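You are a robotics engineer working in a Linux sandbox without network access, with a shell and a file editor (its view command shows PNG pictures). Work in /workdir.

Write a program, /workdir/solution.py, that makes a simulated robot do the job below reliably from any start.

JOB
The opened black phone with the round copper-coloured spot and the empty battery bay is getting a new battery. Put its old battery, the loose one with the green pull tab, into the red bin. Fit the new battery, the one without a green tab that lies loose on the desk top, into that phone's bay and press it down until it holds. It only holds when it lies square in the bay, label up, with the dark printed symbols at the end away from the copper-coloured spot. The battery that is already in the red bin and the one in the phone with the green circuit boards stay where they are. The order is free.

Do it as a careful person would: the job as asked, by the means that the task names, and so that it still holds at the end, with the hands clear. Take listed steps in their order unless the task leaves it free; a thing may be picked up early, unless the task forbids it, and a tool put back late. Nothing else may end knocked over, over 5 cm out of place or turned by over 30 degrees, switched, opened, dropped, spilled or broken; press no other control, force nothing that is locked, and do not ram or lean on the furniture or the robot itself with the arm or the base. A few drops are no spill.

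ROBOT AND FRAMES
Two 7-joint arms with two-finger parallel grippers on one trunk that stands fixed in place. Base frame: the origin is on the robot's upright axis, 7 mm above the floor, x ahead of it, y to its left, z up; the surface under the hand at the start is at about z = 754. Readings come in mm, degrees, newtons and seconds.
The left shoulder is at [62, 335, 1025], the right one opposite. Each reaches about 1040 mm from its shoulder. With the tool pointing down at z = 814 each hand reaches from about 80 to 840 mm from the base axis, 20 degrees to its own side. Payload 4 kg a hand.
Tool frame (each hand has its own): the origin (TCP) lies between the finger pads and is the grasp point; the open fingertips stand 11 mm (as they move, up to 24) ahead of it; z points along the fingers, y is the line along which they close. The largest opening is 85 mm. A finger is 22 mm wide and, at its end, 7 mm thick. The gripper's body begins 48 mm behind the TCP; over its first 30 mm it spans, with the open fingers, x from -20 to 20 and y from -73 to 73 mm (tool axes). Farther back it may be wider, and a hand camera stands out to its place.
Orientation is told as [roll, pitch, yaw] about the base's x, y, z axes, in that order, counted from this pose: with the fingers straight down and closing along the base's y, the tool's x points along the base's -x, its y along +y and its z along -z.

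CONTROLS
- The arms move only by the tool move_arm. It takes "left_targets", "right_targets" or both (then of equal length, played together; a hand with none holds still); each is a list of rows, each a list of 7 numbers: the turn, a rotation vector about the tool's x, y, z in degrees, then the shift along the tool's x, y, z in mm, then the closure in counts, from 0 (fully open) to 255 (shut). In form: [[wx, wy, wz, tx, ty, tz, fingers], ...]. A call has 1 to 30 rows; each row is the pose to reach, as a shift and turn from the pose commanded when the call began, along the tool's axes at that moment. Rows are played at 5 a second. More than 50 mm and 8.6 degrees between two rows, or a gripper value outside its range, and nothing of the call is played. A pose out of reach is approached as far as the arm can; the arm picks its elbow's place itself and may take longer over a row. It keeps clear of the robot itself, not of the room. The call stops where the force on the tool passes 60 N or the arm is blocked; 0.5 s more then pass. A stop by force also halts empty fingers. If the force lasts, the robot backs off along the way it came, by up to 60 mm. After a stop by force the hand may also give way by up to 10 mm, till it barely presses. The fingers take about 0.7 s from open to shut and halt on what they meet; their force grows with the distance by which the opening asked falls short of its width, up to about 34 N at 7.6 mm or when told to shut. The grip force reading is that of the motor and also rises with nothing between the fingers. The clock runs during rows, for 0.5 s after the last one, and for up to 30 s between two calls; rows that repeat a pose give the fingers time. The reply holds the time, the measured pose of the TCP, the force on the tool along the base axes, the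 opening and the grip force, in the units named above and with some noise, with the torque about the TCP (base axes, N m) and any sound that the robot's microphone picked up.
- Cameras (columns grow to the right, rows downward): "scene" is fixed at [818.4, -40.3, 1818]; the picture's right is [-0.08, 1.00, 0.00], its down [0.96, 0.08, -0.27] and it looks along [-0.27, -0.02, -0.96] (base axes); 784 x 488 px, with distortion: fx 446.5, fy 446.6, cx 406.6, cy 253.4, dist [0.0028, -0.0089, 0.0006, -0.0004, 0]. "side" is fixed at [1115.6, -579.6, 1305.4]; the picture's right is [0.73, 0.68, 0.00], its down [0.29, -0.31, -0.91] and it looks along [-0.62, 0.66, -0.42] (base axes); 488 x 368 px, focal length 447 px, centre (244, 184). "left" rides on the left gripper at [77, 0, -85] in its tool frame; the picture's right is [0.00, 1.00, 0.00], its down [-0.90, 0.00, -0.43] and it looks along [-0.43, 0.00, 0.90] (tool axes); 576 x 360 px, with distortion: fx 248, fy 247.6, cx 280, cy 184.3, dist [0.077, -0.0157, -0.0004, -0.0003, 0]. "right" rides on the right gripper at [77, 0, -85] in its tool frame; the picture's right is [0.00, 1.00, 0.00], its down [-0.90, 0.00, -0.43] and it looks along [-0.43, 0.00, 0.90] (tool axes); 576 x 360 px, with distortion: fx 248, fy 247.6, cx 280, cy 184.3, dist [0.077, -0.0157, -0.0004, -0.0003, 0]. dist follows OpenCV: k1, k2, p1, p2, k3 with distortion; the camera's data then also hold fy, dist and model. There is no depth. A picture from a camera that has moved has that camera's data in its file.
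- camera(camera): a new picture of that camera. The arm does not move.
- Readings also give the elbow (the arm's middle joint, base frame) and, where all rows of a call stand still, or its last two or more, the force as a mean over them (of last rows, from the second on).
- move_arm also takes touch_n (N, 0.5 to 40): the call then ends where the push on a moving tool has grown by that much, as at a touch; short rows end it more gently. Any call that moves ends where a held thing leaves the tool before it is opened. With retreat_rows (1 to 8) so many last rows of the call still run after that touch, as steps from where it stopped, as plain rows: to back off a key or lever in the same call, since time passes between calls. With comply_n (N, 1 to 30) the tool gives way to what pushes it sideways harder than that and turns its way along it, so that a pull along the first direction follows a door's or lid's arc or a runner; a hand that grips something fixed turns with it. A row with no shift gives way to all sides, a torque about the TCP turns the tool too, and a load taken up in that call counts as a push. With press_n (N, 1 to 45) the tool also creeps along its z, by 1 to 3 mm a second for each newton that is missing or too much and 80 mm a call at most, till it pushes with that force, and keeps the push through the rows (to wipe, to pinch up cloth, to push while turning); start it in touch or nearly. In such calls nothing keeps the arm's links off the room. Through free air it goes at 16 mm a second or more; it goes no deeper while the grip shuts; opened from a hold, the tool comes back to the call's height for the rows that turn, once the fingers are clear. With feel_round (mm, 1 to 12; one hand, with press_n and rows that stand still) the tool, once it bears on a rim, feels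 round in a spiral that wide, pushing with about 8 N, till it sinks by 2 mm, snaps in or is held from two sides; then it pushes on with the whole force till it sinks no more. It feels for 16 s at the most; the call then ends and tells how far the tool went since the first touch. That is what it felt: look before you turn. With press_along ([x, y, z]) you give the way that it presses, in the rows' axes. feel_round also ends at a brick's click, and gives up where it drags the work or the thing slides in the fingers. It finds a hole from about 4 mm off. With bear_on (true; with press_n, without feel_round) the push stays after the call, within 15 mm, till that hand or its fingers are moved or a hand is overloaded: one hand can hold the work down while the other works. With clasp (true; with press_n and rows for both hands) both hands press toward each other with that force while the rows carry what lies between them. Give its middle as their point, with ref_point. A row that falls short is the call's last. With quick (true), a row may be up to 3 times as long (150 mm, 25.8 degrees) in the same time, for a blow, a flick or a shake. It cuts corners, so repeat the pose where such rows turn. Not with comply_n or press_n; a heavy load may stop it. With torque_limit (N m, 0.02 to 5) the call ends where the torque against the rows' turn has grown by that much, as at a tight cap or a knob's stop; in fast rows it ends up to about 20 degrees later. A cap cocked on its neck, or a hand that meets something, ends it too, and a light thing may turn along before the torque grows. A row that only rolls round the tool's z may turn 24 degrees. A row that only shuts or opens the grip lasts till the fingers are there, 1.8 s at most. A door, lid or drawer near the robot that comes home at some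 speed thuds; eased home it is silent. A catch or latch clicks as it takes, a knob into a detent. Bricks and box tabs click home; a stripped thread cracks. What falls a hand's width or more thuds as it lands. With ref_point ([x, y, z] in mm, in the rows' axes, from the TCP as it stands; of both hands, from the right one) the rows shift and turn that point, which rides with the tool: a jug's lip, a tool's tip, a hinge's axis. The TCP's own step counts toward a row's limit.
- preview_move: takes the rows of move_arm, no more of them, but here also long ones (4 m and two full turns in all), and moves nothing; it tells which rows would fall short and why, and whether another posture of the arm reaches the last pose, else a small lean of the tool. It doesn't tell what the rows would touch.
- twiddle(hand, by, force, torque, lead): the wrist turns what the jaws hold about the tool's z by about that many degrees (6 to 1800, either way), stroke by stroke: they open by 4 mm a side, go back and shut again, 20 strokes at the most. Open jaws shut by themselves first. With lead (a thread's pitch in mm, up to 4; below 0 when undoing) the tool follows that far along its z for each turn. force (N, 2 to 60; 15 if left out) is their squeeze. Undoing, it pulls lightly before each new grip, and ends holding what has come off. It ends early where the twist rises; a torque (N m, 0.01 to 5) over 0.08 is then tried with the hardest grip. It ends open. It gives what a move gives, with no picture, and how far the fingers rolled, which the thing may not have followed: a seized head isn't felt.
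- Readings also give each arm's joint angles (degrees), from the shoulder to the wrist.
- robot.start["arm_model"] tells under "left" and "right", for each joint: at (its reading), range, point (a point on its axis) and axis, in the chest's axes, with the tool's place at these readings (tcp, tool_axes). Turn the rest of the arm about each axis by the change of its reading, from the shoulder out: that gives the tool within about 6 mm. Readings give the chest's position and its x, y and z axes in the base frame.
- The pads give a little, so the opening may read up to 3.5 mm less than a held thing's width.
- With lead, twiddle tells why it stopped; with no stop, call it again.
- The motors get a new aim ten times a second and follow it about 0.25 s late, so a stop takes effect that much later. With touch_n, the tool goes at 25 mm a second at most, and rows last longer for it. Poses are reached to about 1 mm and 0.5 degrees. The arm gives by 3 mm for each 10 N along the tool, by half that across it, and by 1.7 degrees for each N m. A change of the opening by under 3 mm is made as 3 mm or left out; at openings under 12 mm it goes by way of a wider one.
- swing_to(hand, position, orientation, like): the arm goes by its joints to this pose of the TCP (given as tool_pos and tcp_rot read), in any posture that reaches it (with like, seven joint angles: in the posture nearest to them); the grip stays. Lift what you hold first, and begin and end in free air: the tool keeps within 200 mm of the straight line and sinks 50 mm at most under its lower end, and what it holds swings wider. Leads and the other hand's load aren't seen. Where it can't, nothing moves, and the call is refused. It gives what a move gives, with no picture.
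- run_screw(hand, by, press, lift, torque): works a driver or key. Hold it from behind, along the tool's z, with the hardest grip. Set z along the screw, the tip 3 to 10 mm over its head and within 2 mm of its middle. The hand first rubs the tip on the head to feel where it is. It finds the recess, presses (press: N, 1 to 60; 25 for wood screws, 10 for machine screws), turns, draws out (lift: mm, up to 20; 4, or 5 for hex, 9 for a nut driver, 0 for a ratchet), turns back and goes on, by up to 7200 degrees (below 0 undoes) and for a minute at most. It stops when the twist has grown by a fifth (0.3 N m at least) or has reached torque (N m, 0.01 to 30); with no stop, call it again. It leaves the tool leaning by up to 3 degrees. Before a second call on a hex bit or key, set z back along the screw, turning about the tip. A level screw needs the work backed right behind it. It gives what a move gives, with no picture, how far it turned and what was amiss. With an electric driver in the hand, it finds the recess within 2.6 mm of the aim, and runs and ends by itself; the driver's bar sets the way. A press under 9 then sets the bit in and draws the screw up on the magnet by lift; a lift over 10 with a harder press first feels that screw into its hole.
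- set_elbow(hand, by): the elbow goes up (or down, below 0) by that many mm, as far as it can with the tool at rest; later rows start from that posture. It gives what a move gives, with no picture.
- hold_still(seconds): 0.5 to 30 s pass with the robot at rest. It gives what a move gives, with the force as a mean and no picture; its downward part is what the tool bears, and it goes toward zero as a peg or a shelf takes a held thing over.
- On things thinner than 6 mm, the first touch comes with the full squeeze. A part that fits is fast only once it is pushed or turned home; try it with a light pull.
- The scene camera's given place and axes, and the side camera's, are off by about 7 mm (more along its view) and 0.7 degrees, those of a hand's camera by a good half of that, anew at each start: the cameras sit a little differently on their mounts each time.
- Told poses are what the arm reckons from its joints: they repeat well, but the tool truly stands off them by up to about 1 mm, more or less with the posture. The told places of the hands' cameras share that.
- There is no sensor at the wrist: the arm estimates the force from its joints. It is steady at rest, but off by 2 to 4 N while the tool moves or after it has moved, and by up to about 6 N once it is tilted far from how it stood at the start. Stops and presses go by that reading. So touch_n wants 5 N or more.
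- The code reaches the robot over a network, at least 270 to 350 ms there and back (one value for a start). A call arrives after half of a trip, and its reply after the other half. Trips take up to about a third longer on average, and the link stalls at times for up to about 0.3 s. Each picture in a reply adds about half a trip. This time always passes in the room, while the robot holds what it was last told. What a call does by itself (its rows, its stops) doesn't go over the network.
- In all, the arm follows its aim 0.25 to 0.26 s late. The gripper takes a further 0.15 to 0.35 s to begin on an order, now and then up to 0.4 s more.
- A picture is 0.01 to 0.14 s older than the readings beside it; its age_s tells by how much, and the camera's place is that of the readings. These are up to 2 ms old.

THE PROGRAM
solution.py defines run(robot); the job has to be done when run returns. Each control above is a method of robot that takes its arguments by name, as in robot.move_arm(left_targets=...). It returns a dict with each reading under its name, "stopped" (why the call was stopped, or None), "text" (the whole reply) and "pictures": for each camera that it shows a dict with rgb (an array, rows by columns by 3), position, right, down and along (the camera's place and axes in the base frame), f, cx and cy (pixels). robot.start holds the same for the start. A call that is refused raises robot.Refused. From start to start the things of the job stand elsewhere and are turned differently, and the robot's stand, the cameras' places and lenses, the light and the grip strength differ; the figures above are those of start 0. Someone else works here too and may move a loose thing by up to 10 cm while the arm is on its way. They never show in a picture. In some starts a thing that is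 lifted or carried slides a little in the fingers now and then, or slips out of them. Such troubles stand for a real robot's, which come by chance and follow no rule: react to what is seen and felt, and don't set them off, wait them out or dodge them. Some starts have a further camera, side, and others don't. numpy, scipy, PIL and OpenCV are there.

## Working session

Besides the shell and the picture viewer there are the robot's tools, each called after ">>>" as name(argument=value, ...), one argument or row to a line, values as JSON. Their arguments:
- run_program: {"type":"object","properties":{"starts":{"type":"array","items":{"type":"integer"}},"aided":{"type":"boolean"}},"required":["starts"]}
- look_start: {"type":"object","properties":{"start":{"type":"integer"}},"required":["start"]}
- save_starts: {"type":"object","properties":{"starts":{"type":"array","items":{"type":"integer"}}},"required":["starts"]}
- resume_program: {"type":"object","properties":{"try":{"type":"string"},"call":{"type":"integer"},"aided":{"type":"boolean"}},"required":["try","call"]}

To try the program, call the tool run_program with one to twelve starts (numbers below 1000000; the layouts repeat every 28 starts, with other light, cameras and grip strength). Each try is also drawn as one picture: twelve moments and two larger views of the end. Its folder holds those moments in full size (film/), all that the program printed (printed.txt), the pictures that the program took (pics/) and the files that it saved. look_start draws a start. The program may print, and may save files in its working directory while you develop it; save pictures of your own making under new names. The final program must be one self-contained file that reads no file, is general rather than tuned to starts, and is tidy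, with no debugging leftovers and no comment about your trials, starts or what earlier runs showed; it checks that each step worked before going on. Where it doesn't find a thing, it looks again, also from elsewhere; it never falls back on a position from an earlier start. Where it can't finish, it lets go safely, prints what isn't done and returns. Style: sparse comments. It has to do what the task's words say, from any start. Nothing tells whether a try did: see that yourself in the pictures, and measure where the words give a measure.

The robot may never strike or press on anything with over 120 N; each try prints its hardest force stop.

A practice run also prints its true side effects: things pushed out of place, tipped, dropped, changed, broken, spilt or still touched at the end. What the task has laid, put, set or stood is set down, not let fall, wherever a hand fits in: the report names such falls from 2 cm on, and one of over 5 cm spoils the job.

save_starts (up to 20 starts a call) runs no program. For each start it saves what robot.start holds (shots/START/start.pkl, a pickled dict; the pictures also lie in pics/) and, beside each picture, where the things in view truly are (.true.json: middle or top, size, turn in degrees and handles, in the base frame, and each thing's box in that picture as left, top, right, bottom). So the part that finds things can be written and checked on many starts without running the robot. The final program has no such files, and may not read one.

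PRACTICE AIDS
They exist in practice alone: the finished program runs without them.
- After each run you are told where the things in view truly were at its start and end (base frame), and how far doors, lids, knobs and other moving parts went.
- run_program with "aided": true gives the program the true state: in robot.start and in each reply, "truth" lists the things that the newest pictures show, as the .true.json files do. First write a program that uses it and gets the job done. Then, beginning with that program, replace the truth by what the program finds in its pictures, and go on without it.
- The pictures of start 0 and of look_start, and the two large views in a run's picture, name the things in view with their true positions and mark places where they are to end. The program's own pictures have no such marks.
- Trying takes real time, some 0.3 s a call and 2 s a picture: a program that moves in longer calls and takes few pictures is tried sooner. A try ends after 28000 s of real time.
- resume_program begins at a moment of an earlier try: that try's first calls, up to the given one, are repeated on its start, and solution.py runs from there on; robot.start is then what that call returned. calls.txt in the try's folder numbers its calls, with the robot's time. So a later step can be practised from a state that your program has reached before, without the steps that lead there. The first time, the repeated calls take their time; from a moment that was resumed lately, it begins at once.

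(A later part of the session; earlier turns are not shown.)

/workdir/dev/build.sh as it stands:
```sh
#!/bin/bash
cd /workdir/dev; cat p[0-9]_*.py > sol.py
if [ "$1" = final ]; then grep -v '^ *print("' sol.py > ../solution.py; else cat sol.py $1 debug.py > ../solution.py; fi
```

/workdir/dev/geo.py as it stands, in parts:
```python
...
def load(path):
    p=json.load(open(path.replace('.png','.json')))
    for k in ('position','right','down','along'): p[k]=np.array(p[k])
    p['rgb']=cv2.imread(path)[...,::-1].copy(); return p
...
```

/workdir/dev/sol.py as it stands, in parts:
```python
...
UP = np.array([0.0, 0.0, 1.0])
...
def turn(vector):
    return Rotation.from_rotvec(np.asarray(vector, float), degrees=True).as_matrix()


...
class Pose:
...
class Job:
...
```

>>> run_program(
  starts=[43,44,45,46,47,48,49,50,51,52],
)

```text
start 43: the program ran to its end; ended at 271 s after 137 calls; force stops 0; side effects: none; picture: runs/037_start43/film.png
truly, at the start (base frame, mm): green-tab battery middle [506.0, 106.0, 753.0], turned -92.0 degrees; red battery bin middle [812.0, -118.0, 815.0], turned -93.0 degrees; opened black phone middle [382.0, -22.0, 756.0], turned -33.0 degrees; needle cap middle [484.0, -312.0, 868.0], turned -92.0 degrees; spirit bottle cap middle [589.0, 189.0, 856.0], turned -92.0 degrees; needle bottle middle [484.0, -312.0, 805.0], turned -92.0 degrees; board cover middle [412.0, 24.0, 759.0], turned -33.0 degrees; cased phone middle [426.0, 212.0, 755.0], turned -105.0 degrees; tweezer leg middle [380.0, -246.0, 758.0], turned to -0.0 degrees (shut 0.0, open 4.0); steel tweezers middle [385.0, -239.0, 758.0], turned -70.0 degrees; flat pry tool middle [368.0, -287.0, 755.0], turned -66.0 degrees; orange toothbrush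 middle [438.0, -339.0, 763.0], turned 86.0 degrees; white phone plug middle [354.0, 274.0, 753.0], turned 90.0 degrees; green battery pull tab middle [512.0, 81.0, 756.0], turned to 7.9 degrees (shut 0.0, open 150.0); glass spirit bottle middle [589.0, 189.0, 804.0], turned -92.0 degrees; wipe sachet middle [366.0, -358.0, 754.0], turned -91.0 degrees
truly, at the end (base frame, mm): green-tab battery middle [786.0, -137.0, 761.0], turned -128.0 degrees; red battery bin middle [813.0, -119.0, 815.0], turned -93.0 degrees; opened black phone middle [382.0, -22.0, 756.0], turned -33.0 degrees; needle cap middle [484.0, -312.0, 868.0], turned -92.0 degrees; needle bottle middle [484.0, -312.0, 805.0], turned -92.0 degrees; spirit bottle cap middle [589.0, 189.0, 856.0], turned -92.0 degrees; orange toothbrush middle [438.0, -339.0, 763.0], turned 86.0 degrees; grey phone case middle [439.0, 320.0, 755.0], turned -87.0 degrees; blue opening pick middle [441.0, -363.0, 754.0], turned 108.0 degrees; board holder jaw middle [596.0, -325.0, 779.0], slid to -0.0 (shut 0.0, open 26.0); wipe sachet middle [366.0, -358.0, 754.0], turned -91.0 degrees; blue opening pick middle [502.0, -416.0, 751.0], turned -52.0 degrees; glue tube middle [360.0, -409.0, 758.0], turned -95.0 degrees; flat pry tool middle [368.0, -287.0, 755.0], turned -66.0 degrees; round board holder middle [591.0, -324.0, 770.0], turned -92.0 degrees; left mouse button middle [598.0, 314.0, 770.0], slid to -0.0 (shut 0.0, open 1.0)
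truly, parts that move: tweezer leg turns from 0 (shut) to 4 (open) degrees: -0 at the start, -0 to -0 on the way, -0 at the end; green battery pull tab turns from 0 (shut) to 150 (open) degrees: 7.9 at the start, 7.3 to 7.9 on the way, 7.3 at the end; left mouse button slides from 0 (shut) to 1 (open) mm: -0 at the start, -0 to -0 on the way, -0 at the end; mouse wheel turns from 0 (shut) to 360 (open) degrees: -0 at the start, -0 to -0 on the way, -0 at the end; right mouse button slides from 0 (shut) to 1 (open) mm: -0 at the start, -0 to -0 on the way, -0 at the end; record book cover turns from 0 (shut) to 185 (open) degrees: -0 at the start, -0 to -0 on the way, -0 at the end; board holder jaw slides from 0 (shut) to 26 (open) mm: -0 at the start, -0 to -0 on the way, -0 at the end; precision screwdriver swivel cap turns from 0 (shut) to 360 (open) degrees: -0 at the start, -0 to -0 on the way, -0 at the end

start 44: the program ran to its end; ended at 296 s after 155 calls; force stops 0; side effects: none; picture: runs/037_start44/film.png
truly, at the start (base frame, mm): green-tab battery middle [512.0, 172.0, 756.0], turned -87.0 degrees; red battery bin middle [838.0, -23.0, 819.0], turned -88.0 degrees; opened black phone middle [401.0, 33.0, 760.0], turned -27.0 degrees; needle cap middle [529.0, -246.0, 872.0], turned -87.0 degrees; needle bottle middle [529.0, -246.0, 808.0], turned -87.0 degrees; steel tweezers middle [424.0, -182.0, 761.0], turned -65.0 degrees; tweezer leg middle [419.0, -190.0, 761.0], turned to -0.0 degrees (shut 0.0, open 4.0); flat pry tool middle [411.0, -231.0, 758.0], turned -61.0 degrees; spirit bottle cap middle [587.0, 262.0, 859.0], turned -87.0 degrees; grey back shell middle [438.0, -84.0, 760.0], turned -75.0 degrees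; orange toothbrush middle [485.0, -277.0, 767.0], turned 91.0 degrees; board cover middle [426.0, 82.0, 763.0], turned -27.0 degrees; silicone repair mat middle [494.0, -97.0, 757.0], turned -87.0 degrees; wipe sachet middle [416.0, -303.0, 758.0], turned -86.0 degrees; speaker cover middle [369.0, -27.0, 763.0], turned -27.0 degrees; blue opening pick middle [490.0, -300.0, 757.0], turned 113.0 degrees
truly, at the end (base frame, mm): green-tab battery middle [811.0, -43.0, 764.0], turned -127.0 degrees; red battery bin middle [838.0, -23.0, 819.0], turned -88.0 degrees; opened black phone middle [401.0, 34.0, 760.0], turned -27.0 degrees; needle cap middle [529.0, -246.0, 872.0], turned -87.0 degrees; spirit bottle cap middle [587.0, 262.0, 859.0], turned -87.0 degrees; needle bottle middle [529.0, -246.0, 808.0], turned -87.0 degrees; heat plate middle [516.0, -504.0, 795.0], turned -87.0 degrees; glue tube middle [415.0, -354.0, 761.0], turned -90.0 degrees; grey phone case middle [425.0, 379.0, 759.0], turned -82.0 degrees; glass spirit bottle middle [587.0, 262.0, 808.0], turned -87.0 degrees; orange toothbrush middle [485.0, -277.0, 767.0], turned 91.0 degrees; wipe sachet middle [416.0, -303.0, 758.0], turned -86.0 degrees; blue opening pick middle [490.0, -300.0, 757.0], turned 113.0 degrees; heat plate dial middle [401.0, -521.0, 791.0], turned to 0.0 degrees (shut 0.0, open 240.0); computer mouse middle [565.0, 362.0, 769.0], turned -59.0 degrees; cased phone middle [423.0, 271.0, 759.0], turned -99.0 degrees
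truly, parts that move: tweezer leg turns from 0 (shut) to 4 (open) degrees: -0 at the start, -0 to -0 on the way, -0 at the end; left mouse button slides from 0 (shut) to 1 (open) mm: -0 at the start, -0 to -0 on the way, -0 at the end; mouse wheel turns from 0 (shut) to 360 (open) degrees: -0 at the start, -0 to -0 on the way, -0 at the end; right mouse button slides from 0 (shut) to 1 (open) mm: -0 at the start, -0 to -0 on the way, -0 at the end; heat plate dial turns from 0 (shut) to 240 (open) degrees: 0 at the start, 0 to 0 on the way, 0 at the end; precision screwdriver swivel cap turns from 0 (shut) to 360 (open) degrees: -0 at the start, -0 to -0 on the way, -0 at the end; pad Enter key slides from 0 (shut) to 2 (open) mm: -0 at the start, -0 to -0 on the way, -0 at the end; pad plus key slides from 0 (shut) to 2 (open) mm: -0 at the start, -0 to -0 on the way, -0 at the end
Retry: the new battery slipped out of the fingers

start 45: the program ran to its end; ended at 435 s after 232 calls; force stops 0; side effects: none; picture: runs/037_start45/film.png
truly, at the start (base frame, mm): green-tab battery middle [513.0, 145.0, 765.0], turned -92.0 degrees; red battery bin middle [822.0, -76.0, 827.0], turned -93.0 degrees; opened black phone middle [390.0, 15.0, 768.0], turned -32.0 degrees; spirit bottle cap middle [595.0, 229.0, 868.0], turned -92.0 degrees; needle cap middle [496.0, -273.0, 880.0], turned -92.0 degrees; board cover middle [419.0, 61.0, 771.0], turned -32.0 degrees; green battery pull tab middle [519.0, 120.0, 768.0], turned to 7.9 degrees (shut 0.0, open 150.0); glass spirit bottle middle [595.0, 229.0, 816.0], turned -92.0 degrees; needle bottle middle [496.0, -273.0, 817.0], turned -92.0 degrees; cased phone middle [431.0, 250.0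, 767.0], turned -104.0 degrees; charging port middle [555.0, 59.0, 766.0], turned -74.0 degrees; precision screwdriver middle [488.0, -7.0, 771.0], turned -64.0 degrees; charging port middle [554.0, 38.0, 766.0], turned -91.0 degrees; charging port middle [554.0, 18.0, 766.0], turned -73.0 degrees; SIM tray middle [439.0, -31.0, 766.0], turned -37.0 degrees; steel tweezers middle [396.0, -202.0, 770.0], turned -70.0 degrees
truly, at the end (base frame, mm): green-tab battery middle [793.0, -95.0, 773.0], turned -127.0 degrees; red battery bin middle [822.0, -76.0, 827.0], turned -93.0 degrees; opened black phone middle [391.0, 16.0, 768.0], turned -32.0 degrees; needle cap middle [496.0, -273.0, 880.0], turned -92.0 degrees; spirit bottle cap middle [595.0, 229.0, 868.0], turned -92.0 degrees; needle bottle middle [496.0, -273.0, 817.0], turned -92.0 degrees; grey phone case middle [443.0, 358.0, 767.0], turned -87.0 degrees; orange toothbrush middle [450.0, -301.0, 775.0], turned 86.0 degrees; blue opening pick middle [453.0, -325.0, 766.0], turned 108.0 degrees; heat plate middle [462.0, -529.0, 804.0], turned -92.0 degrees; glue tube middle [373.0, -372.0, 770.0], turned -95.0 degrees; wipe sachet middle [378.0, -321.0, 766.0], turned -91.0 degrees; blue opening pick middle [514.0, -378.0, 763.0], turned -52.0 degrees; white phone plug middle [359.0, 311.0, 765.0], turned 91.0 degrees; cased phone middle [431.0, 250.0, 767.0], turned -104.0 degrees; computer mouse middle [581.0, 330.0, 778.0], turned -64.0 degrees
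truly, parts that move: green battery pull tab turns from 0 (shut) to 150 (open) degrees: 7.9 at the start, 5.5 to 7.9 on the way, 5.5 at the end; left mouse button slides from 0 (shut) to 1 (open) mm: -0 at the start, -0 to -0 on the way, -0 at the end; mouse wheel turns from 0 (shut) to 360 (open) degrees: -0 at the start, -0 to -0 on the way, -0 at the end; right mouse button slides from 0 (shut) to 1 (open) mm: -0 at the start, -0 to -0 on the way, -0 at the end; tweezer leg turns from 0 (shut) to 4 (open) degrees: -0 at the start, -0 to -0 on the way, -0 at the end; precision screwdriver swivel cap turns from 0 (shut) to 360 (open) degrees: -0 at the start, -0 to -0 on the way, -0 at the end; pad plus key slides from 0 (shut) to 2 (open) mm: -0 at the start, -0 to -0 on the way, -0 at the end; pad minus key slides from 0 (shut) to 2 (open) mm: -0 at the start, -0 to -0 on the way, -0 at the end
Retry: the new battery slipped out of the fingers
Retry: the old battery slipped out of the fingers
Retry: the old battery slipped out of the fingers
Retry: the old battery slipped out of the fingers

start 46: the program ran to its end; ended at 259 s after 132 calls; force stops 0; side effects: none; picture: runs/037_start46/film.png
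truly, at the start (base frame, mm): green-tab battery middle [491.0, 108.0, 767.0], turned -90.0 degrees; red battery bin middle [806.0, -104.0, 830.0], turned -91.0 degrees; opened black phone middle [372.0, -25.0, 771.0], turned -30.0 degrees; needle cap middle [485.0, -310.0, 883.0], turned -90.0 degrees; needle bottle middle [485.0, -310.0, 819.0], turned -90.0 degrees; spirit bottle cap middle [571.0, 194.0, 870.0], turned -90.0 degrees; steel tweezers middle [383.0, -241.0, 772.0], turned -68.0 degrees; tweezer leg middle [378.0, -249.0, 772.0], turned to -0.0 degrees (shut 0.0, open 4.0); grey back shell middle [403.0, -144.0, 772.0], turned -78.0 degrees; flat pry tool middle [368.0, -289.0, 769.0], turned -64.0 degrees; orange toothbrush middle [440.0, -339.0, 778.0], turned 88.0 degrees; silicone repair mat middle [459.0, -160.0, 768.0], turned -90.0 degrees; board cover middle [400.0, 22.0, 774.0], turned -30.0 degrees; earpiece speaker middle [535.0, -190.0, 769.0], turned -97.0 degrees; speaker cover middle [338.0, -84.0, 774.0], turned -30.0 degrees; wipe sachet middle [369.0, -361.0, 769.0], turned -89.0 degrees
truly, at the end (base frame, mm): green-tab battery middle [776.0, -124.0, 776.0], turned -126.0 degrees; red battery bin middle [806.0, -105.0, 830.0], turned -91.0 degrees; opened black phone middle [373.0, -24.0, 771.0], turned -30.0 degrees; needle cap middle [485.0, -310.0, 883.0], turned -90.0 degrees; needle bottle middle [485.0, -310.0, 819.0], turned -90.0 degrees; spirit bottle cap middle [571.0, 194.0, 870.0], turned -90.0 degrees; orange toothbrush middle [440.0, -339.0, 778.0], turned 88.0 degrees; grey phone case middle [416.0, 320.0, 770.0], turned -85.0 degrees; blue opening pick middle [444.0, -363.0, 768.0], turned 110.0 degrees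; wipe sachet middle [369.0, -361.0, 769.0], turned -89.0 degrees; left mouse button middle [575.0, 319.0, 785.0], slid to -0.0 (shut 0.0, open 1.0); board holder jaw middle [598.0, -319.0, 794.0], slid to -0.0 (shut 0.0, open 26.0); glue tube middle [365.0, -412.0, 772.0], turned -93.0 degrees; blue opening pick middle [506.0, -414.0, 766.0], turned -50.0 degrees; computer mouse middle [554.0, 295.0, 780.0], turned -62.0 degrees; mouse wheel middle [581.0, 309.0, 784.0], turned to -0.0 degrees (shut 0.0, open 360.0)
truly, parts that move: tweezer leg turns from 0 (shut) to 4 (open) degrees: -0 at the start, -0 to -0 on the way, -0 at the end; left mouse button slides from 0 (shut) to 1 (open) mm: -0 at the start, -0 to -0 on the way, -0 at the end; mouse wheel turns from 0 (shut) to 360 (open) degrees: -0 at the start, -0 to -0 on the way, -0 at the end; right mouse button slides from 0 (shut) to 1 (open) mm: -0 at the start, -0 to -0 on the way, -0 at the end; record book cover turns from 0 (shut) to 185 (open) degrees: -0 at the start, -0 to -0 on the way, -0 at the end; board holder jaw slides from 0 (shut) to 26 (open) mm: -0 at the start, -0 to -0 on the way, -0 at the end; precision screwdriver swivel cap turns from 0 (shut) to 360 (open) degrees: -0 at the start, -0 to -0 on the way, -0 at the end; green battery pull tab turns from 0 (shut) to 150 (open) degrees: 7.9 at the start, 7.1 to 7.9 on the way, 7.1 at the end

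start 47: the program ran to its end; ended at 407 s after 206 calls; force stops 0; side effects: none; picture: runs/037_start47/film.png
truly, at the start (base frame, mm): green-tab battery middle [505.0, 237.0, 765.0], turned -84.0 degrees; red battery bin middle [842.0, 62.0, 827.0], turned -85.0 degrees; opened black phone middle [403.0, 92.0, 769.0], turned -24.0 degrees; needle cap middle [547.0, -179.0, 880.0], turned -84.0 degrees; spirit bottle cap middle [575.0, 332.0, 868.0], turned -84.0 degrees; needle bottle middle [547.0, -179.0, 817.0], turned -84.0 degrees; tweezer leg middle [434.0, -130.0, 770.0], turned to -0.0 degrees (shut 0.0, open 4.0); steel tweezers middle [438.0, -122.0, 770.0], turned -62.0 degrees; flat pry tool middle [428.0, -171.0, 767.0], turned -58.0 degrees; orange toothbrush middle [505.0, -213.0, 775.0], turned 94.0 degrees; board cover middle [425.0, 142.0, 771.0], turned -24.0 degrees; wipe sachet middle [437.0, -243.0, 766.0], turned -83.0 degrees; cased phone middle [410.0, 330.0, 767.0], turned -96.0 degrees; green battery pull tab middle [515.0, 214.0, 768.0], turned to 7.9 degrees (shut 0.0, open 150.0); blue opening pick middle [512.0, -236.0, 766.0], turned 116.0 degrees; glass spirit bottle middle [575.0, 332.0, 817.0], turned -84.0 degrees
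truly, at the end (base frame, mm): green-tab battery middle [817.0, 40.0, 773.0], turned -115.0 degrees; red battery bin middle [843.0, 63.0, 827.0], turned -85.0 degrees; opened black phone middle [403.0, 92.0, 769.0], turned -24.0 degrees; spirit bottle cap middle [575.0, 332.0, 868.0], turned -84.0 degrees; needle cap middle [547.0, -179.0, 880.0], turned -84.0 degrees; lamp boom middle [392.0, -628.0, 1250.0], turned to 100.0 degrees (shut 0.0, open 100.0); heat plate dial middle [435.0, -462.0, 800.0], turned to 0.0 degrees (shut 0.0, open 240.0); glass spirit bottle middle [575.0, 332.0, 817.0], turned -84.0 degrees; heat plate middle [549.0, -437.0, 804.0], turned -84.0 degrees; cased phone middle [410.0, 330.0, 767.0], turned -96.0 degrees; glue tube middle [439.0, -294.0, 770.0], turned -87.0 degrees; grey phone case middle [407.0, 439.0, 767.0], turned -79.0 degrees; heat plate switch middle [449.0, -521.0, 800.0], turned to -12.0 degrees (shut -12.0, open 12.0); computer mouse middle [547.0, 430.0, 778.0], turned -56.0 degrees; blue lamp lead middle [305.0, -673.0, 1128.0]; right mouse button middle [579.0, 437.0, 782.0], slid to -0.0 (shut 0.0, open 1.0)
truly, parts that move: tweezer leg turns from 0 (shut) to 4 (open) degrees: -0 at the start, -0 to -0 on the way, -0 at the end; green battery pull tab turns from 0 (shut) to 150 (open) degrees: 7.9 at the start, 1.8 to 7.9 on the way, 1.8 at the end; right mouse button slides from 0 (shut) to 1 (open) mm: -0 at the start, -0 to -0 on the way, -0 at the end; left mouse button slides from 0 (shut) to 1 (open) mm: -0 at the start, -0 to -0 on the way, -0 at the end; mouse wheel turns from 0 (shut) to 360 (open) degrees: -0 at the start, -0 to -0 on the way, -0 at the end; lamp boom turns from 0 (shut) to 100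 (open) degrees: 100 at the start, 100 to 100 on the way, 100 at the end; heat plate dial turns from 0 (shut) to 240 (open) degrees: 0 at the start, 0 to 0 on the way, 0 at the end; heat plate switch turns from -12 (shut) to 12 (open) degrees: -12 at the start, -12 to -12 on the way, -12 at the end
Retry: the new battery slipped out of the fingers
Retry: the new battery slipped out of the fingers
Retry: the new battery slipped out of the fingers
Retry: the old battery slipped out of the fingers
Retry: the old battery slipped out of the fingers

start 48: the program ran to its end; ended at 258 s after 132 calls; force stops 0; side effects: none; picture: runs/037_start48/film.png
truly, at the start (base frame, mm): green-tab battery middle [491.0, 158.0, 755.0], turned -90.0 degrees; red battery bin middle [806.0, -54.0, 817.0], turned -91.0 degrees; opened black phone middle [373.0, 26.0, 759.0], turned -30.0 degrees; needle cap middle [486.0, -260.0, 870.0], turned -90.0 degrees; needle bottle middle [486.0, -260.0, 807.0], turned -90.0 degrees; spirit bottle cap middle [571.0, 245.0, 858.0], turned -90.0 degrees; steel tweezers middle [384.0, -191.0, 760.0], turned -68.0 degrees; tweezer leg middle [379.0, -198.0, 760.0], turned to -0.0 degrees (shut 0.0, open 4.0); flat pry tool middle [369.0, -239.0, 757.0], turned -64.0 degrees; grey back shell middle [404.0, -94.0, 759.0], turned -78.0 degrees; orange toothbrush middle [441.0, -289.0, 765.0], turned 88.0 degrees; silicone repair mat middle [459.0, -110.0, 755.0], turned -90.0 degrees; earpiece speaker middle [536.0, -192.0, 756.0], turned -91.0 degrees; earpiece speaker middle [536.0, -140.0, 756.0], turned -96.0 degrees; precision screwdriver swivel cap middle [499.0, -47.0, 762.0], turned to -0.0 degrees (shut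 0.0, open 360.0); blue opening pick middle [445.0, -312.0, 756.0], turned 110.0 degrees
truly, at the end (base frame, mm): green-tab battery middle [778.0, -70.0, 763.0], turned -131.0 degrees; red battery bin middle [807.0, -54.0, 817.0], turned -91.0 degrees; opened black phone middle [373.0, 26.0, 759.0], turned -30.0 degrees; needle cap middle [486.0, -260.0, 870.0], turned -90.0 degrees; spirit bottle cap middle [571.0, 245.0, 858.0], turned -90.0 degrees; needle bottle middle [486.0, -260.0, 807.0], turned -90.0 degrees; grey phone case middle [416.0, 370.0, 757.0], turned -85.0 degrees; heat plate middle [459.0, -517.0, 794.0], turned -90.0 degrees; glass spirit bottle middle [571.0, 245.0, 807.0], turned -90.0 degrees; orange toothbrush middle [441.0, -289.0, 765.0], turned 88.0 degrees; blue opening pick middle [445.0, -312.0, 756.0], turned 110.0 degrees; glue tube middle [366.0, -362.0, 760.0], turned -93.0 degrees; computer mouse middle [554.0, 345.0, 768.0], turned -62.0 degrees; left mouse button middle [575.0, 370.0, 772.0], slid to -0.0 (shut 0.0, open 1.0); blue opening pick middle [508.0, -364.0, 753.0], turned -50.0 degrees; mouse wheel middle [581.0, 359.0, 772.0], turned to -0.0 degrees (shut 0.0, open 360.0)
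truly, parts that move: tweezer leg turns from 0 (shut) to 4 (open) degrees: -0 at the start, -0 to -0 on the way, -0 at the end; precision screwdriver swivel cap turns from 0 (shut) to 360 (open) degrees: -0 at the start, -0 to -0 on the way, -0 at the end; left mouse button slides from 0 (shut) to 1 (open) mm: -0 at the start, -0 to -0 on the way, -0 at the end; mouse wheel turns from 0 (shut) to 360 (open) degrees: -0 at the start, -0 to -0 on the way, -0 at the end; right mouse button slides from 0 (shut) to 1 (open) mm: -0 at the start, -0 to -0 on the way, -0 at the end; pad Enter key slides from 0 (shut) to 2 (open) mm: -0 at the start, -0 to -0 on the way, -0 at the end; pad plus key slides from 0 (shut) to 2 (open) mm: -0 at the start, -0 to -0 on the way, -0 at the end; pad minus key slides from 0 (shut) to 2 (open) mm: -0 at the start, -0 to -0 on the way, -0 at the end

start 49: the program ran to its end; ended at 488 s after 266 calls; force stops 0; side effects: none; picture: runs/037_start49/film.png
truly, at the start (base frame, mm): green-tab battery middle [511.0, 153.0, 758.0], turned -91.0 degrees; red battery bin middle [824.0, -62.0, 821.0], turned -92.0 degrees; opened black phone middle [391.0, 21.0, 762.0], turned -31.0 degrees; needle cap middle [502.0, -265.0, 874.0], turned -91.0 degrees; spirit bottle cap middle [592.0, 238.0, 861.0], turned -91.0 degrees; cased phone middle [428.0, 257.0, 761.0], turned -103.0 degrees; glass spirit bottle middle [592.0, 238.0, 810.0], turned -91.0 degrees; needle bottle middle [502.0, -265.0, 810.0], turned -91.0 degrees; board cover middle [419.0, 68.0, 765.0], turned -31.0 degrees; green battery pull tab middle [518.0, 129.0, 761.0], turned to 7.9 degrees (shut 0.0, open 150.0); white phone plug middle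 [355.0, 317.0, 758.0], turned 92.0 degrees; grey back shell middle [421.0, -99.0, 762.0], turned -79.0 degrees; steel tweezers middle [401.0, -195.0, 763.0], turned -69.0 degrees; tweezer leg middle [395.0, -203.0, 763.0], turned to -0.0 degrees (shut 0.0, open 4.0); grey phone case middle [438.0, 365.0, 761.0], turned -86.0 degrees; silicone repair mat middle [477.0, -115.0, 759.0], turned -91.0 degrees
truly, at the end (base frame, mm): green-tab battery middle [806.0, -80.0, 767.0], turned -109.0 degrees; red battery bin middle [824.0, -62.0, 821.0], turned -92.0 degrees; opened black phone middle [392.0, 22.0, 762.0], turned -31.0 degrees; needle cap middle [502.0, -265.0, 874.0], turned -91.0 degrees; spirit bottle cap middle [592.0, 238.0, 861.0], turned -91.0 degrees; needle bottle middle [502.0, -265.0, 810.0], turned -91.0 degrees; grey phone case middle [438.0, 365.0, 761.0], turned -86.0 degrees; orange toothbrush middle [456.0, -294.0, 769.0], turned 87.0 degrees; heat plate middle [472.0, -522.0, 798.0], turned -91.0 degrees; blue opening pick middle [460.0, -317.0, 759.0], turned 109.0 degrees; glue tube middle [381.0, -366.0, 763.0], turned -94.0 degrees; wipe sachet middle [385.0, -315.0, 760.0], turned -90.0 degrees; blue opening pick middle [522.0, -369.0, 757.0], turned -51.0 degrees; glass spirit bottle middle [592.0, 238.0, 810.0], turned -91.0 degrees; computer mouse middle [576.0, 339.0, 771.0], turned -63.0 degrees; cased phone middle [428.0, 257.0, 761.0], turned -103.0 degrees
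truly, parts that move: green battery pull tab turns from 0 (shut) to 150 (open) degrees: 7.9 at the start, 2.7 to 7.9 on the way, 3 at the end; tweezer leg turns from 0 (shut) to 4 (open) degrees: -0 at the start, -0 to -0 on the way, -0 at the end; left mouse button slides from 0 (shut) to 1 (open) mm: -0 at the start, -0 to -0 on the way, -0 at the end; mouse wheel turns from 0 (shut) to 360 (open) degrees: -0 at the start, -0 to -0 on the way, -0 at the end; right mouse button slides from 0 (shut) to 1 (open) mm: -0 at the start, -0 to -0 on the way, -0 at the end; precision screwdriver swivel cap turns from 0 (shut) to 360 (open) degrees: -0 at the start, -0 to -0 on the way, -0 at the end; pad plus key slides from 0 (shut) to 2 (open) mm: -0 at the start, -0 to -0 on the way, -0 at the end; pad Enter key slides from 0 (shut) to 2 (open) mm: -0 at the start, -0 to -0 on the way, -0 at the end
Retry: the old battery slipped out of the fingers
Retry: the old battery slipped out of the fingers
Retry: the old battery slipped out of the fingers
Retry: the old battery slipped out of the fingers
Retry: the old battery slipped out of the fingers
Retry: the old battery slipped out of the fingers

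start 50: the program ran to its end; ended at 266 s after 136 calls; force stops 0; side effects: none; picture: runs/037_start50/film.png
truly, at the start (base frame, mm): green-tab battery middle [501.0, 203.0, 762.0], turned -87.0 degrees; red battery bin middle [826.0, 6.0, 825.0], turned -88.0 degrees; opened black phone middle [389.0, 65.0, 766.0], turned -28.0 degrees; needle cap middle [516.0, -215.0, 878.0], turned -87.0 degrees; spirit bottle cap middle [577.0, 293.0, 865.0], turned -87.0 degrees; needle bottle middle [516.0, -215.0, 814.0], turned -87.0 degrees; glass spirit bottle middle [577.0, 293.0, 814.0], turned -87.0 degrees; steel tweezers middle [411.0, -151.0, 767.0], turned -65.0 degrees; tweezer leg middle [406.0, -158.0, 767.0], turned to -0.0 degrees (shut 0.0, open 4.0); cased phone middle [412.0, 302.0, 765.0], turned -100.0 degrees; grey back shell middle [426.0, -53.0, 766.0], turned -75.0 degrees; flat pry tool middle [398.0, -199.0, 764.0], turned -61.0 degrees; silicone repair mat middle [482.0, -66.0, 763.0], turned -87.0 degrees; orange toothbrush middle [472.0, -246.0, 773.0], turned 91.0 degrees; grey phone case middle [416.0, 411.0, 765.0], turned -83.0 degrees; computer mouse middle [556.0, 393.0, 775.0], turned -60.0 degrees
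truly, at the end (base frame, mm): green-tab battery middle [797.0, -12.0, 770.0], turned -129.0 degrees; red battery bin middle [826.0, 6.0, 825.0], turned -88.0 degrees; opened black phone middle [390.0, 66.0, 766.0], turned -28.0 degrees; spirit bottle cap middle [577.0, 293.0, 865.0], turned -87.0 degrees; needle cap middle [516.0, -215.0, 878.0], turned -87.0 degrees; heat plate middle [501.0, -472.0, 802.0], turned -87.0 degrees; glass spirit bottle middle [577.0, 293.0, 814.0], turned -87.0 degrees; needle bottle middle [516.0, -215.0, 814.0], turned -87.0 degrees; heat plate dial middle [386.0, -489.0, 798.0], turned to 0.0 degrees (shut 0.0, open 240.0); grey phone case middle [416.0, 411.0, 765.0], turned -83.0 degrees; glue tube middle [401.0, -322.0, 767.0], turned -90.0 degrees; cased phone middle [412.0, 302.0, 765.0], turned -100.0 degrees; computer mouse middle [556.0, 393.0, 775.0], turned -60.0 degrees; lamp boom middle [332.0, -653.0, 1247.0], turned to 100.0 degrees (shut 0.0, open 100.0); blue opening pick middle [477.0, -269.0, 763.0], turned 113.0 degrees; left mouse button middle [575.0, 418.0, 780.0], slid to -0.0 (shut 0.0, open 1.0)
truly, parts that move: tweezer leg turns from 0 (shut) to 4 (open) degrees: -0 at the start, -0 to -0 on the way, -0 at the end; left mouse button slides from 0 (shut) to 1 (open) mm: -0 at the start, -0 to -0 on the way, -0 at the end; heat plate dial turns from 0 (shut) to 240 (open) degrees: 0 at the start, 0 to 0 on the way, 0 at the end; lamp boom turns from 0 (shut) to 100 (open) degrees: 100 at the start, 100 to 100 on the way, 100 at the end; precision screwdriver swivel cap turns from 0 (shut) to 360 (open) degrees: -0 at the start, -0 to -0 on the way, -0 at the end; pad Enter key slides from 0 (shut) to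 2 (open) mm: -0 at the start, -0 to -0 on the way, -0 at the end; pad plus key slides from 0 (shut) to 2 (open) mm: -0 at the start, -0 to -0 on the way, -0 at the end; pad minus key slides from 0 (shut) to 2 (open) mm: -0 at the start, -0 to -0 on the way, -0 at the end

start 51: the program ran to its end; ended at 243 s after 131 calls; force stops 0; side effects: none; picture: runs/037_start51/film.png
truly, at the start (base frame, mm): green-tab battery middle [478.0, 167.0, 765.0], turned -91.0 degrees; red battery bin middle [792.0, -48.0, 828.0], turned -92.0 degrees; opened black phone middle [359.0, 36.0, 769.0], turned -31.0 degrees; spirit bottle cap middle [559.0, 253.0, 868.0], turned -91.0 degrees; needle cap middle [469.0, -251.0, 881.0], turned -91.0 degrees; glass spirit bottle middle [559.0, 253.0, 817.0], turned -91.0 degrees; green battery pull tab middle [485.0, 143.0, 769.0], turned to 7.9 degrees (shut 0.0, open 150.0); board cover middle [387.0, 82.0, 772.0], turned -31.0 degrees; cased phone middle [395.0, 271.0, 768.0], turned -103.0 degrees; needle bottle middle [469.0, -251.0, 817.0], turned -91.0 degrees; precision screwdriver middle [457.0, 16.0, 772.0], turned -63.0 degrees; steel tweezers middle [368.0, -181.0, 770.0], turned -69.0 degrees; tweezer leg middle [363.0, -188.0, 770.0], turned to -0.0 degrees (shut 0.0, open 4.0); grey back shell middle [389.0, -84.0, 770.0], turned -79.0 degrees; SIM tray middle [408.0, -9.0, 767.0], turned -36.0 degrees; blue opening pick middle [562.0, 52.0, 766.0], turned 9.0 degrees
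truly, at the end (base frame, mm): green-tab battery middle [760.0, -61.0, 774.0], turned -132.0 degrees; red battery bin middle [792.0, -48.0, 828.0], turned -92.0 degrees; opened black phone middle [359.0, 36.0, 769.0], turned -31.0 degrees; needle cap middle [469.0, -251.0, 881.0], turned -91.0 degrees; spirit bottle cap middle [559.0, 253.0, 868.0], turned -91.0 degrees; needle bottle middle [469.0, -251.0, 817.0], turned -91.0 degrees; glass spirit bottle middle [559.0, 253.0, 817.0], turned -91.0 degrees; heat plate middle [440.0, -507.0, 805.0], turned -91.0 degrees; grey phone case middle [405.0, 379.0, 768.0], turned -86.0 degrees; boom lamp switch middle [652.0, -420.0, 838.0], turned to -12.0 degrees (shut -12.0, open 12.0); computer mouse middle [543.0, 353.0, 779.0], turned -63.0 degrees; left mouse button middle [565.0, 378.0, 783.0], slid to -0.0 (shut 0.0, open 1.0); orange toothbrush middle [424.0, -279.0, 776.0], turned 87.0 degrees; blue opening pick middle [490.0, -355.0, 764.0], turned -51.0 degrees; mouse wheel middle [570.0, 367.0, 782.0], turned to -0.0 degrees (shut 0.0, open 360.0); blue opening pick middle [427.0, -303.0, 766.0], turned 109.0 degrees
truly, parts that move: green battery pull tab turns from 0 (shut) to 150 (open) degrees: 7.9 at the start, 7.3 to 7.9 on the way, 7.3 at the end; tweezer leg turns from 0 (shut) to 4 (open) degrees: -0 at the start, -0 to -0 on the way, -0 at the end; left mouse button slides from 0 (shut) to 1 (open) mm: -0 at the start, -0 to -0 on the way, -0 at the end; mouse wheel turns from 0 (shut) to 360 (open) degrees: -0 at the start, -0 to -0 on the way, -0 at the end; right mouse button slides from 0 (shut) to 1 (open) mm: -0 at the start, -0 to -0 on the way, -0 at the end; boom lamp switch turns from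 -12 (shut) to 12 (open) degrees: -12 at the start, -12 to -12 on the way, -12 at the end; precision screwdriver swivel cap turns from 0 (shut) to 360 (open) degrees: -0 at the start, -0 to -0 on the way, -0 at the end; pad Enter key slides from 0 (shut) to 2 (open) mm: -0 at the start, -0 to -0 on the way, -0 at the end

start 52: the program ran to its end; ended at 251 s after 131 calls; force stops 0; side effects: none; picture: runs/037_start52/film.png
truly, at the start (base frame, mm): green-tab battery middle [526.0, 143.0, 757.0], turned -87.0 degrees; red battery bin middle [850.0, -54.0, 820.0], turned -88.0 degrees; opened black phone middle [414.0, 5.0, 761.0], turned -28.0 degrees; needle cap middle [540.0, -275.0, 872.0], turned -87.0 degrees; spirit bottle cap middle [601.0, 233.0, 860.0], turned -87.0 degrees; needle bottle middle [540.0, -275.0, 809.0], turned -87.0 degrees; steel tweezers middle [435.0, -211.0, 762.0], turned -65.0 degrees; tweezer leg middle [430.0, -218.0, 762.0], turned to -0.0 degrees (shut 0.0, open 4.0); glass spirit bottle middle [601.0, 233.0, 809.0], turned -87.0 degrees; grey back shell middle [450.0, -113.0, 761.0], turned -75.0 degrees; board cover middle [439.0, 53.0, 764.0], turned -28.0 degrees; cased phone middle [437.0, 242.0, 759.0], turned -100.0 degrees; flat pry tool middle [422.0, -259.0, 759.0], turned -61.0 degrees; green battery pull tab middle [534.0, 119.0, 760.0], turned to 7.9 degrees (shut 0.0, open 150.0); silicone repair mat middle [507.0, -126.0, 758.0], turned -87.0 degrees; speaker cover middle [382.0, -55.0, 764.0], turned -28.0 degrees
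truly, at the end (base frame, mm): green-tab battery middle [827.0, -74.0, 765.0], turned -122.0 degrees; red battery bin middle [851.0, -54.0, 820.0], turned -88.0 degrees; opened black phone middle [414.0, 5.0, 761.0], turned -28.0 degrees; needle cap middle [540.0, -275.0, 872.0], turned -87.0 degrees; spirit bottle cap middle [601.0, 233.0, 860.0], turned -87.0 degrees; needle bottle middle [540.0, -275.0, 809.0], turned -87.0 degrees; glue tube middle [425.0, -382.0, 762.0], turned -90.0 degrees; grey phone case middle [440.0, 351.0, 760.0], turned -83.0 degrees; orange toothbrush middle [496.0, -306.0, 767.0], turned 91.0 degrees; wipe sachet middle [426.0, -331.0, 758.0], turned -86.0 degrees; blue opening pick middle [501.0, -329.0, 758.0], turned 113.0 degrees; heat plate middle [525.0, -533.0, 796.0], turned -87.0 degrees; flat pry tool middle [422.0, -259.0, 759.0], turned -61.0 degrees; computer mouse middle [580.0, 333.0, 770.0], turned -60.0 degrees; glass spirit bottle middle [601.0, 233.0, 809.0], turned -87.0 degrees; left mouse button middle [600.0, 358.0, 774.0], slid to -0.0 (shut 0.0, open 1.0)
truly, parts that move: tweezer leg turns from 0 (shut) to 4 (open) degrees: -0 at the start, -0 to -0 on the way, -0 at the end; green battery pull tab turns from 0 (shut) to 150 (open) degrees: 7.9 at the start, 7.3 to 7.9 on the way, 7.3 at the end; left mouse button slides from 0 (shut) to 1 (open) mm: -0 at the start, -0 to -0 on the way, -0 at the end; mouse wheel turns from 0 (shut) to 360 (open) degrees: -0 at the start, -0 to -0 on the way, -0 at the end; right mouse button slides from 0 (shut) to 1 (open) mm: -0 at the start, -0 to -0 on the way, -0 at the end; precision screwdriver swivel cap turns from 0 (shut) to 360 (open) degrees: -0 at the start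, -0 to -0 on the way, -0 at the end; pad Enter key slides from 0 (shut) to 2 (open) mm: -0 at the start, -0 to -0 on the way, -0 at the end; pad plus key slides from 0 (shut) to 2 (open) mm: -0 at the start, -0 to -0 on the way, -0 at the end
```

```bash
cd /workdir/dev && cp ../solution.py old/solution_037.py && head -c 600 ../runs/037_start43/calls.txt; echo; grep -c . ../runs/037_start43/calls.txt; grep -i 'snap\|press' ../runs/037_start43/calls.txt | cut -c1-200; cat > chk.py <<'EOF'
import sys,glob,json,os,cv2,numpy as np
tiles=[]
for d in sorted(glob.glob(f'/workdir/runs/{sys.argv[1]}*')):
    J=[(f,json.load(open(f))) for f in sorted(glob.glob(d+'/pics/*.json')) if 'left' in f or 'right' in f]
    # last low picture near the phone (x<480) and the very last picture
    low=[f for f,j in J if j['position'][2]<905 and j['position'][0]<470]
    a=cv2.imread(low[-1].replace('.json','.png'))[:,108:468]; b=cv2.imread(J[-1][0].replace('.json','.png'))[40:280,168:408]
    t=np.hstack([cv2.resize(a,(240,240),interpolation=cv2.INTER_AREA),b]); cv2.putText(t,os.path.basename(d)[4:],(3,14),0,.5,(0,255,255)); tiles.append(t)
while len(tiles)%3: tiles.append(0*tiles[0])
cv2.imwrite('/tmp/m.png',np.vstack([np.hstack(tiles[i:i+3]) for i in range(0,len(tiles),3)]))
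EOF
python3 chk.py 037
```

```text
1 3.7 s move_arm
2 7.5 s move_arm
3 9.4 s move_arm
4 16.2 s swing_to
5 18.1 s move_arm
6 18.4 s camera
7 19.0 s camera
8 23.4 s camera
9 25.0 s camera
10 25.5 s camera
11 29.5 s move_arm
12 29.9 s camera
13 32.1 s move_arm
14 32.4 s camera
15 36.3 s move_arm
16 36.6 s camera
17 40.2 s move_arm
18 40.6 s camera
19 44.0 s move_arm
20 44.3 s camera
21 47.6 s move_arm
22 48.1 s camera
23 51.4 s move_arm
24 51.7 s camera
25 53.9 s move_arm
26 54.2 s camera
27 58.1 s move_arm
28 58.7 s camera
29 65.0 s move_arm
30 66.8 s move_arm
31 67.2 s camera
32 71.9 s move_arm
33 72.2 s camera
34 75.5 s move_ar
137
```

View /tmp/m.png

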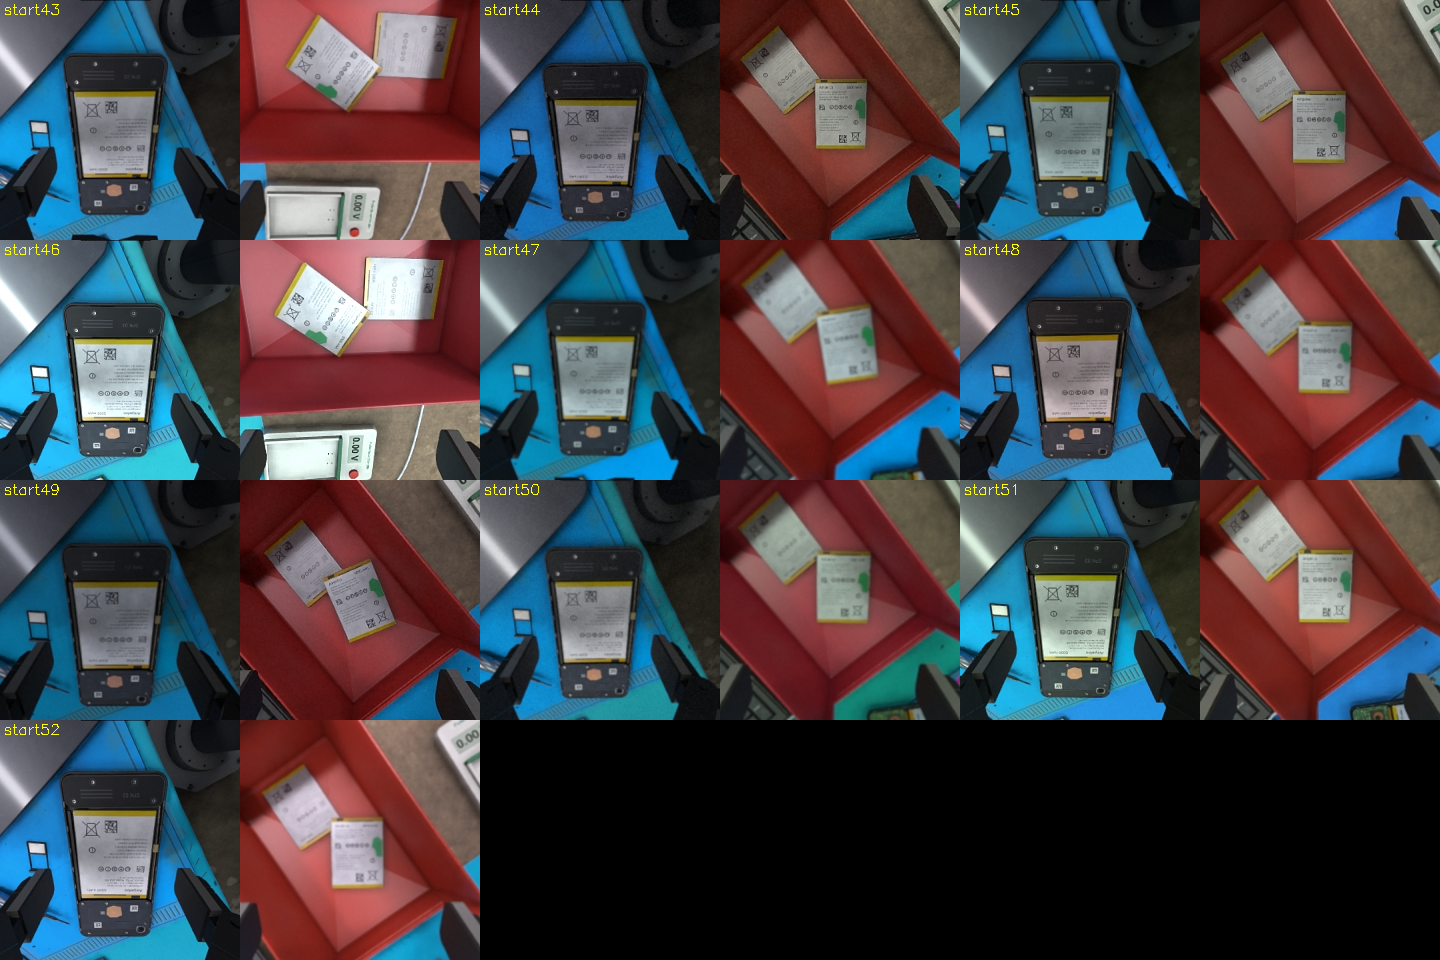

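```bash
cd /workdir/dev && cat > x7.py <<'EOF'


_close_in = Job.close_in
_done = set()
def _close_in2(self, name, stand, heights):
    rng = np.random.default_rng(int(self.robot.start['left_tool_pos'][0] * 10) + len(name) + ord(name[0]))
    def stale(size):
        way = turn(UP * rng.uniform(0, 360))[:, 0]
        if name == 'phone': way = turn(UP * rng.uniform(60, 200))[:, 0]
        p = self.places[name]
        self.places[name] = Pose(p.p + size * way, turn(UP * rng.uniform(-20, 20) * size / 80) @ p.R)
        print('Retry: (stale', name, round(size), ')')
        return self.places[name]
    if name in _done: return _close_in(self, name, stand, heights)
    _done.add(name)
    if name == 'phone':
        _close_in(self, name, stand, heights); return stale(rng.choice([8, 18, 40, 90]))
    k = rng.integers(0, 4)
    if k: _close_in(self, name, stand, heights[:k])
    pose = stale(rng.choice([15, 40, 80]) if k < 2 else rng.choice([8, 20]))
    return _close_in(self, name, stand, heights[k:]) if k < 3 else pose
Job.close_in = _close_in2
EOF
./build.sh x7.py
```

```text
(no output)
```

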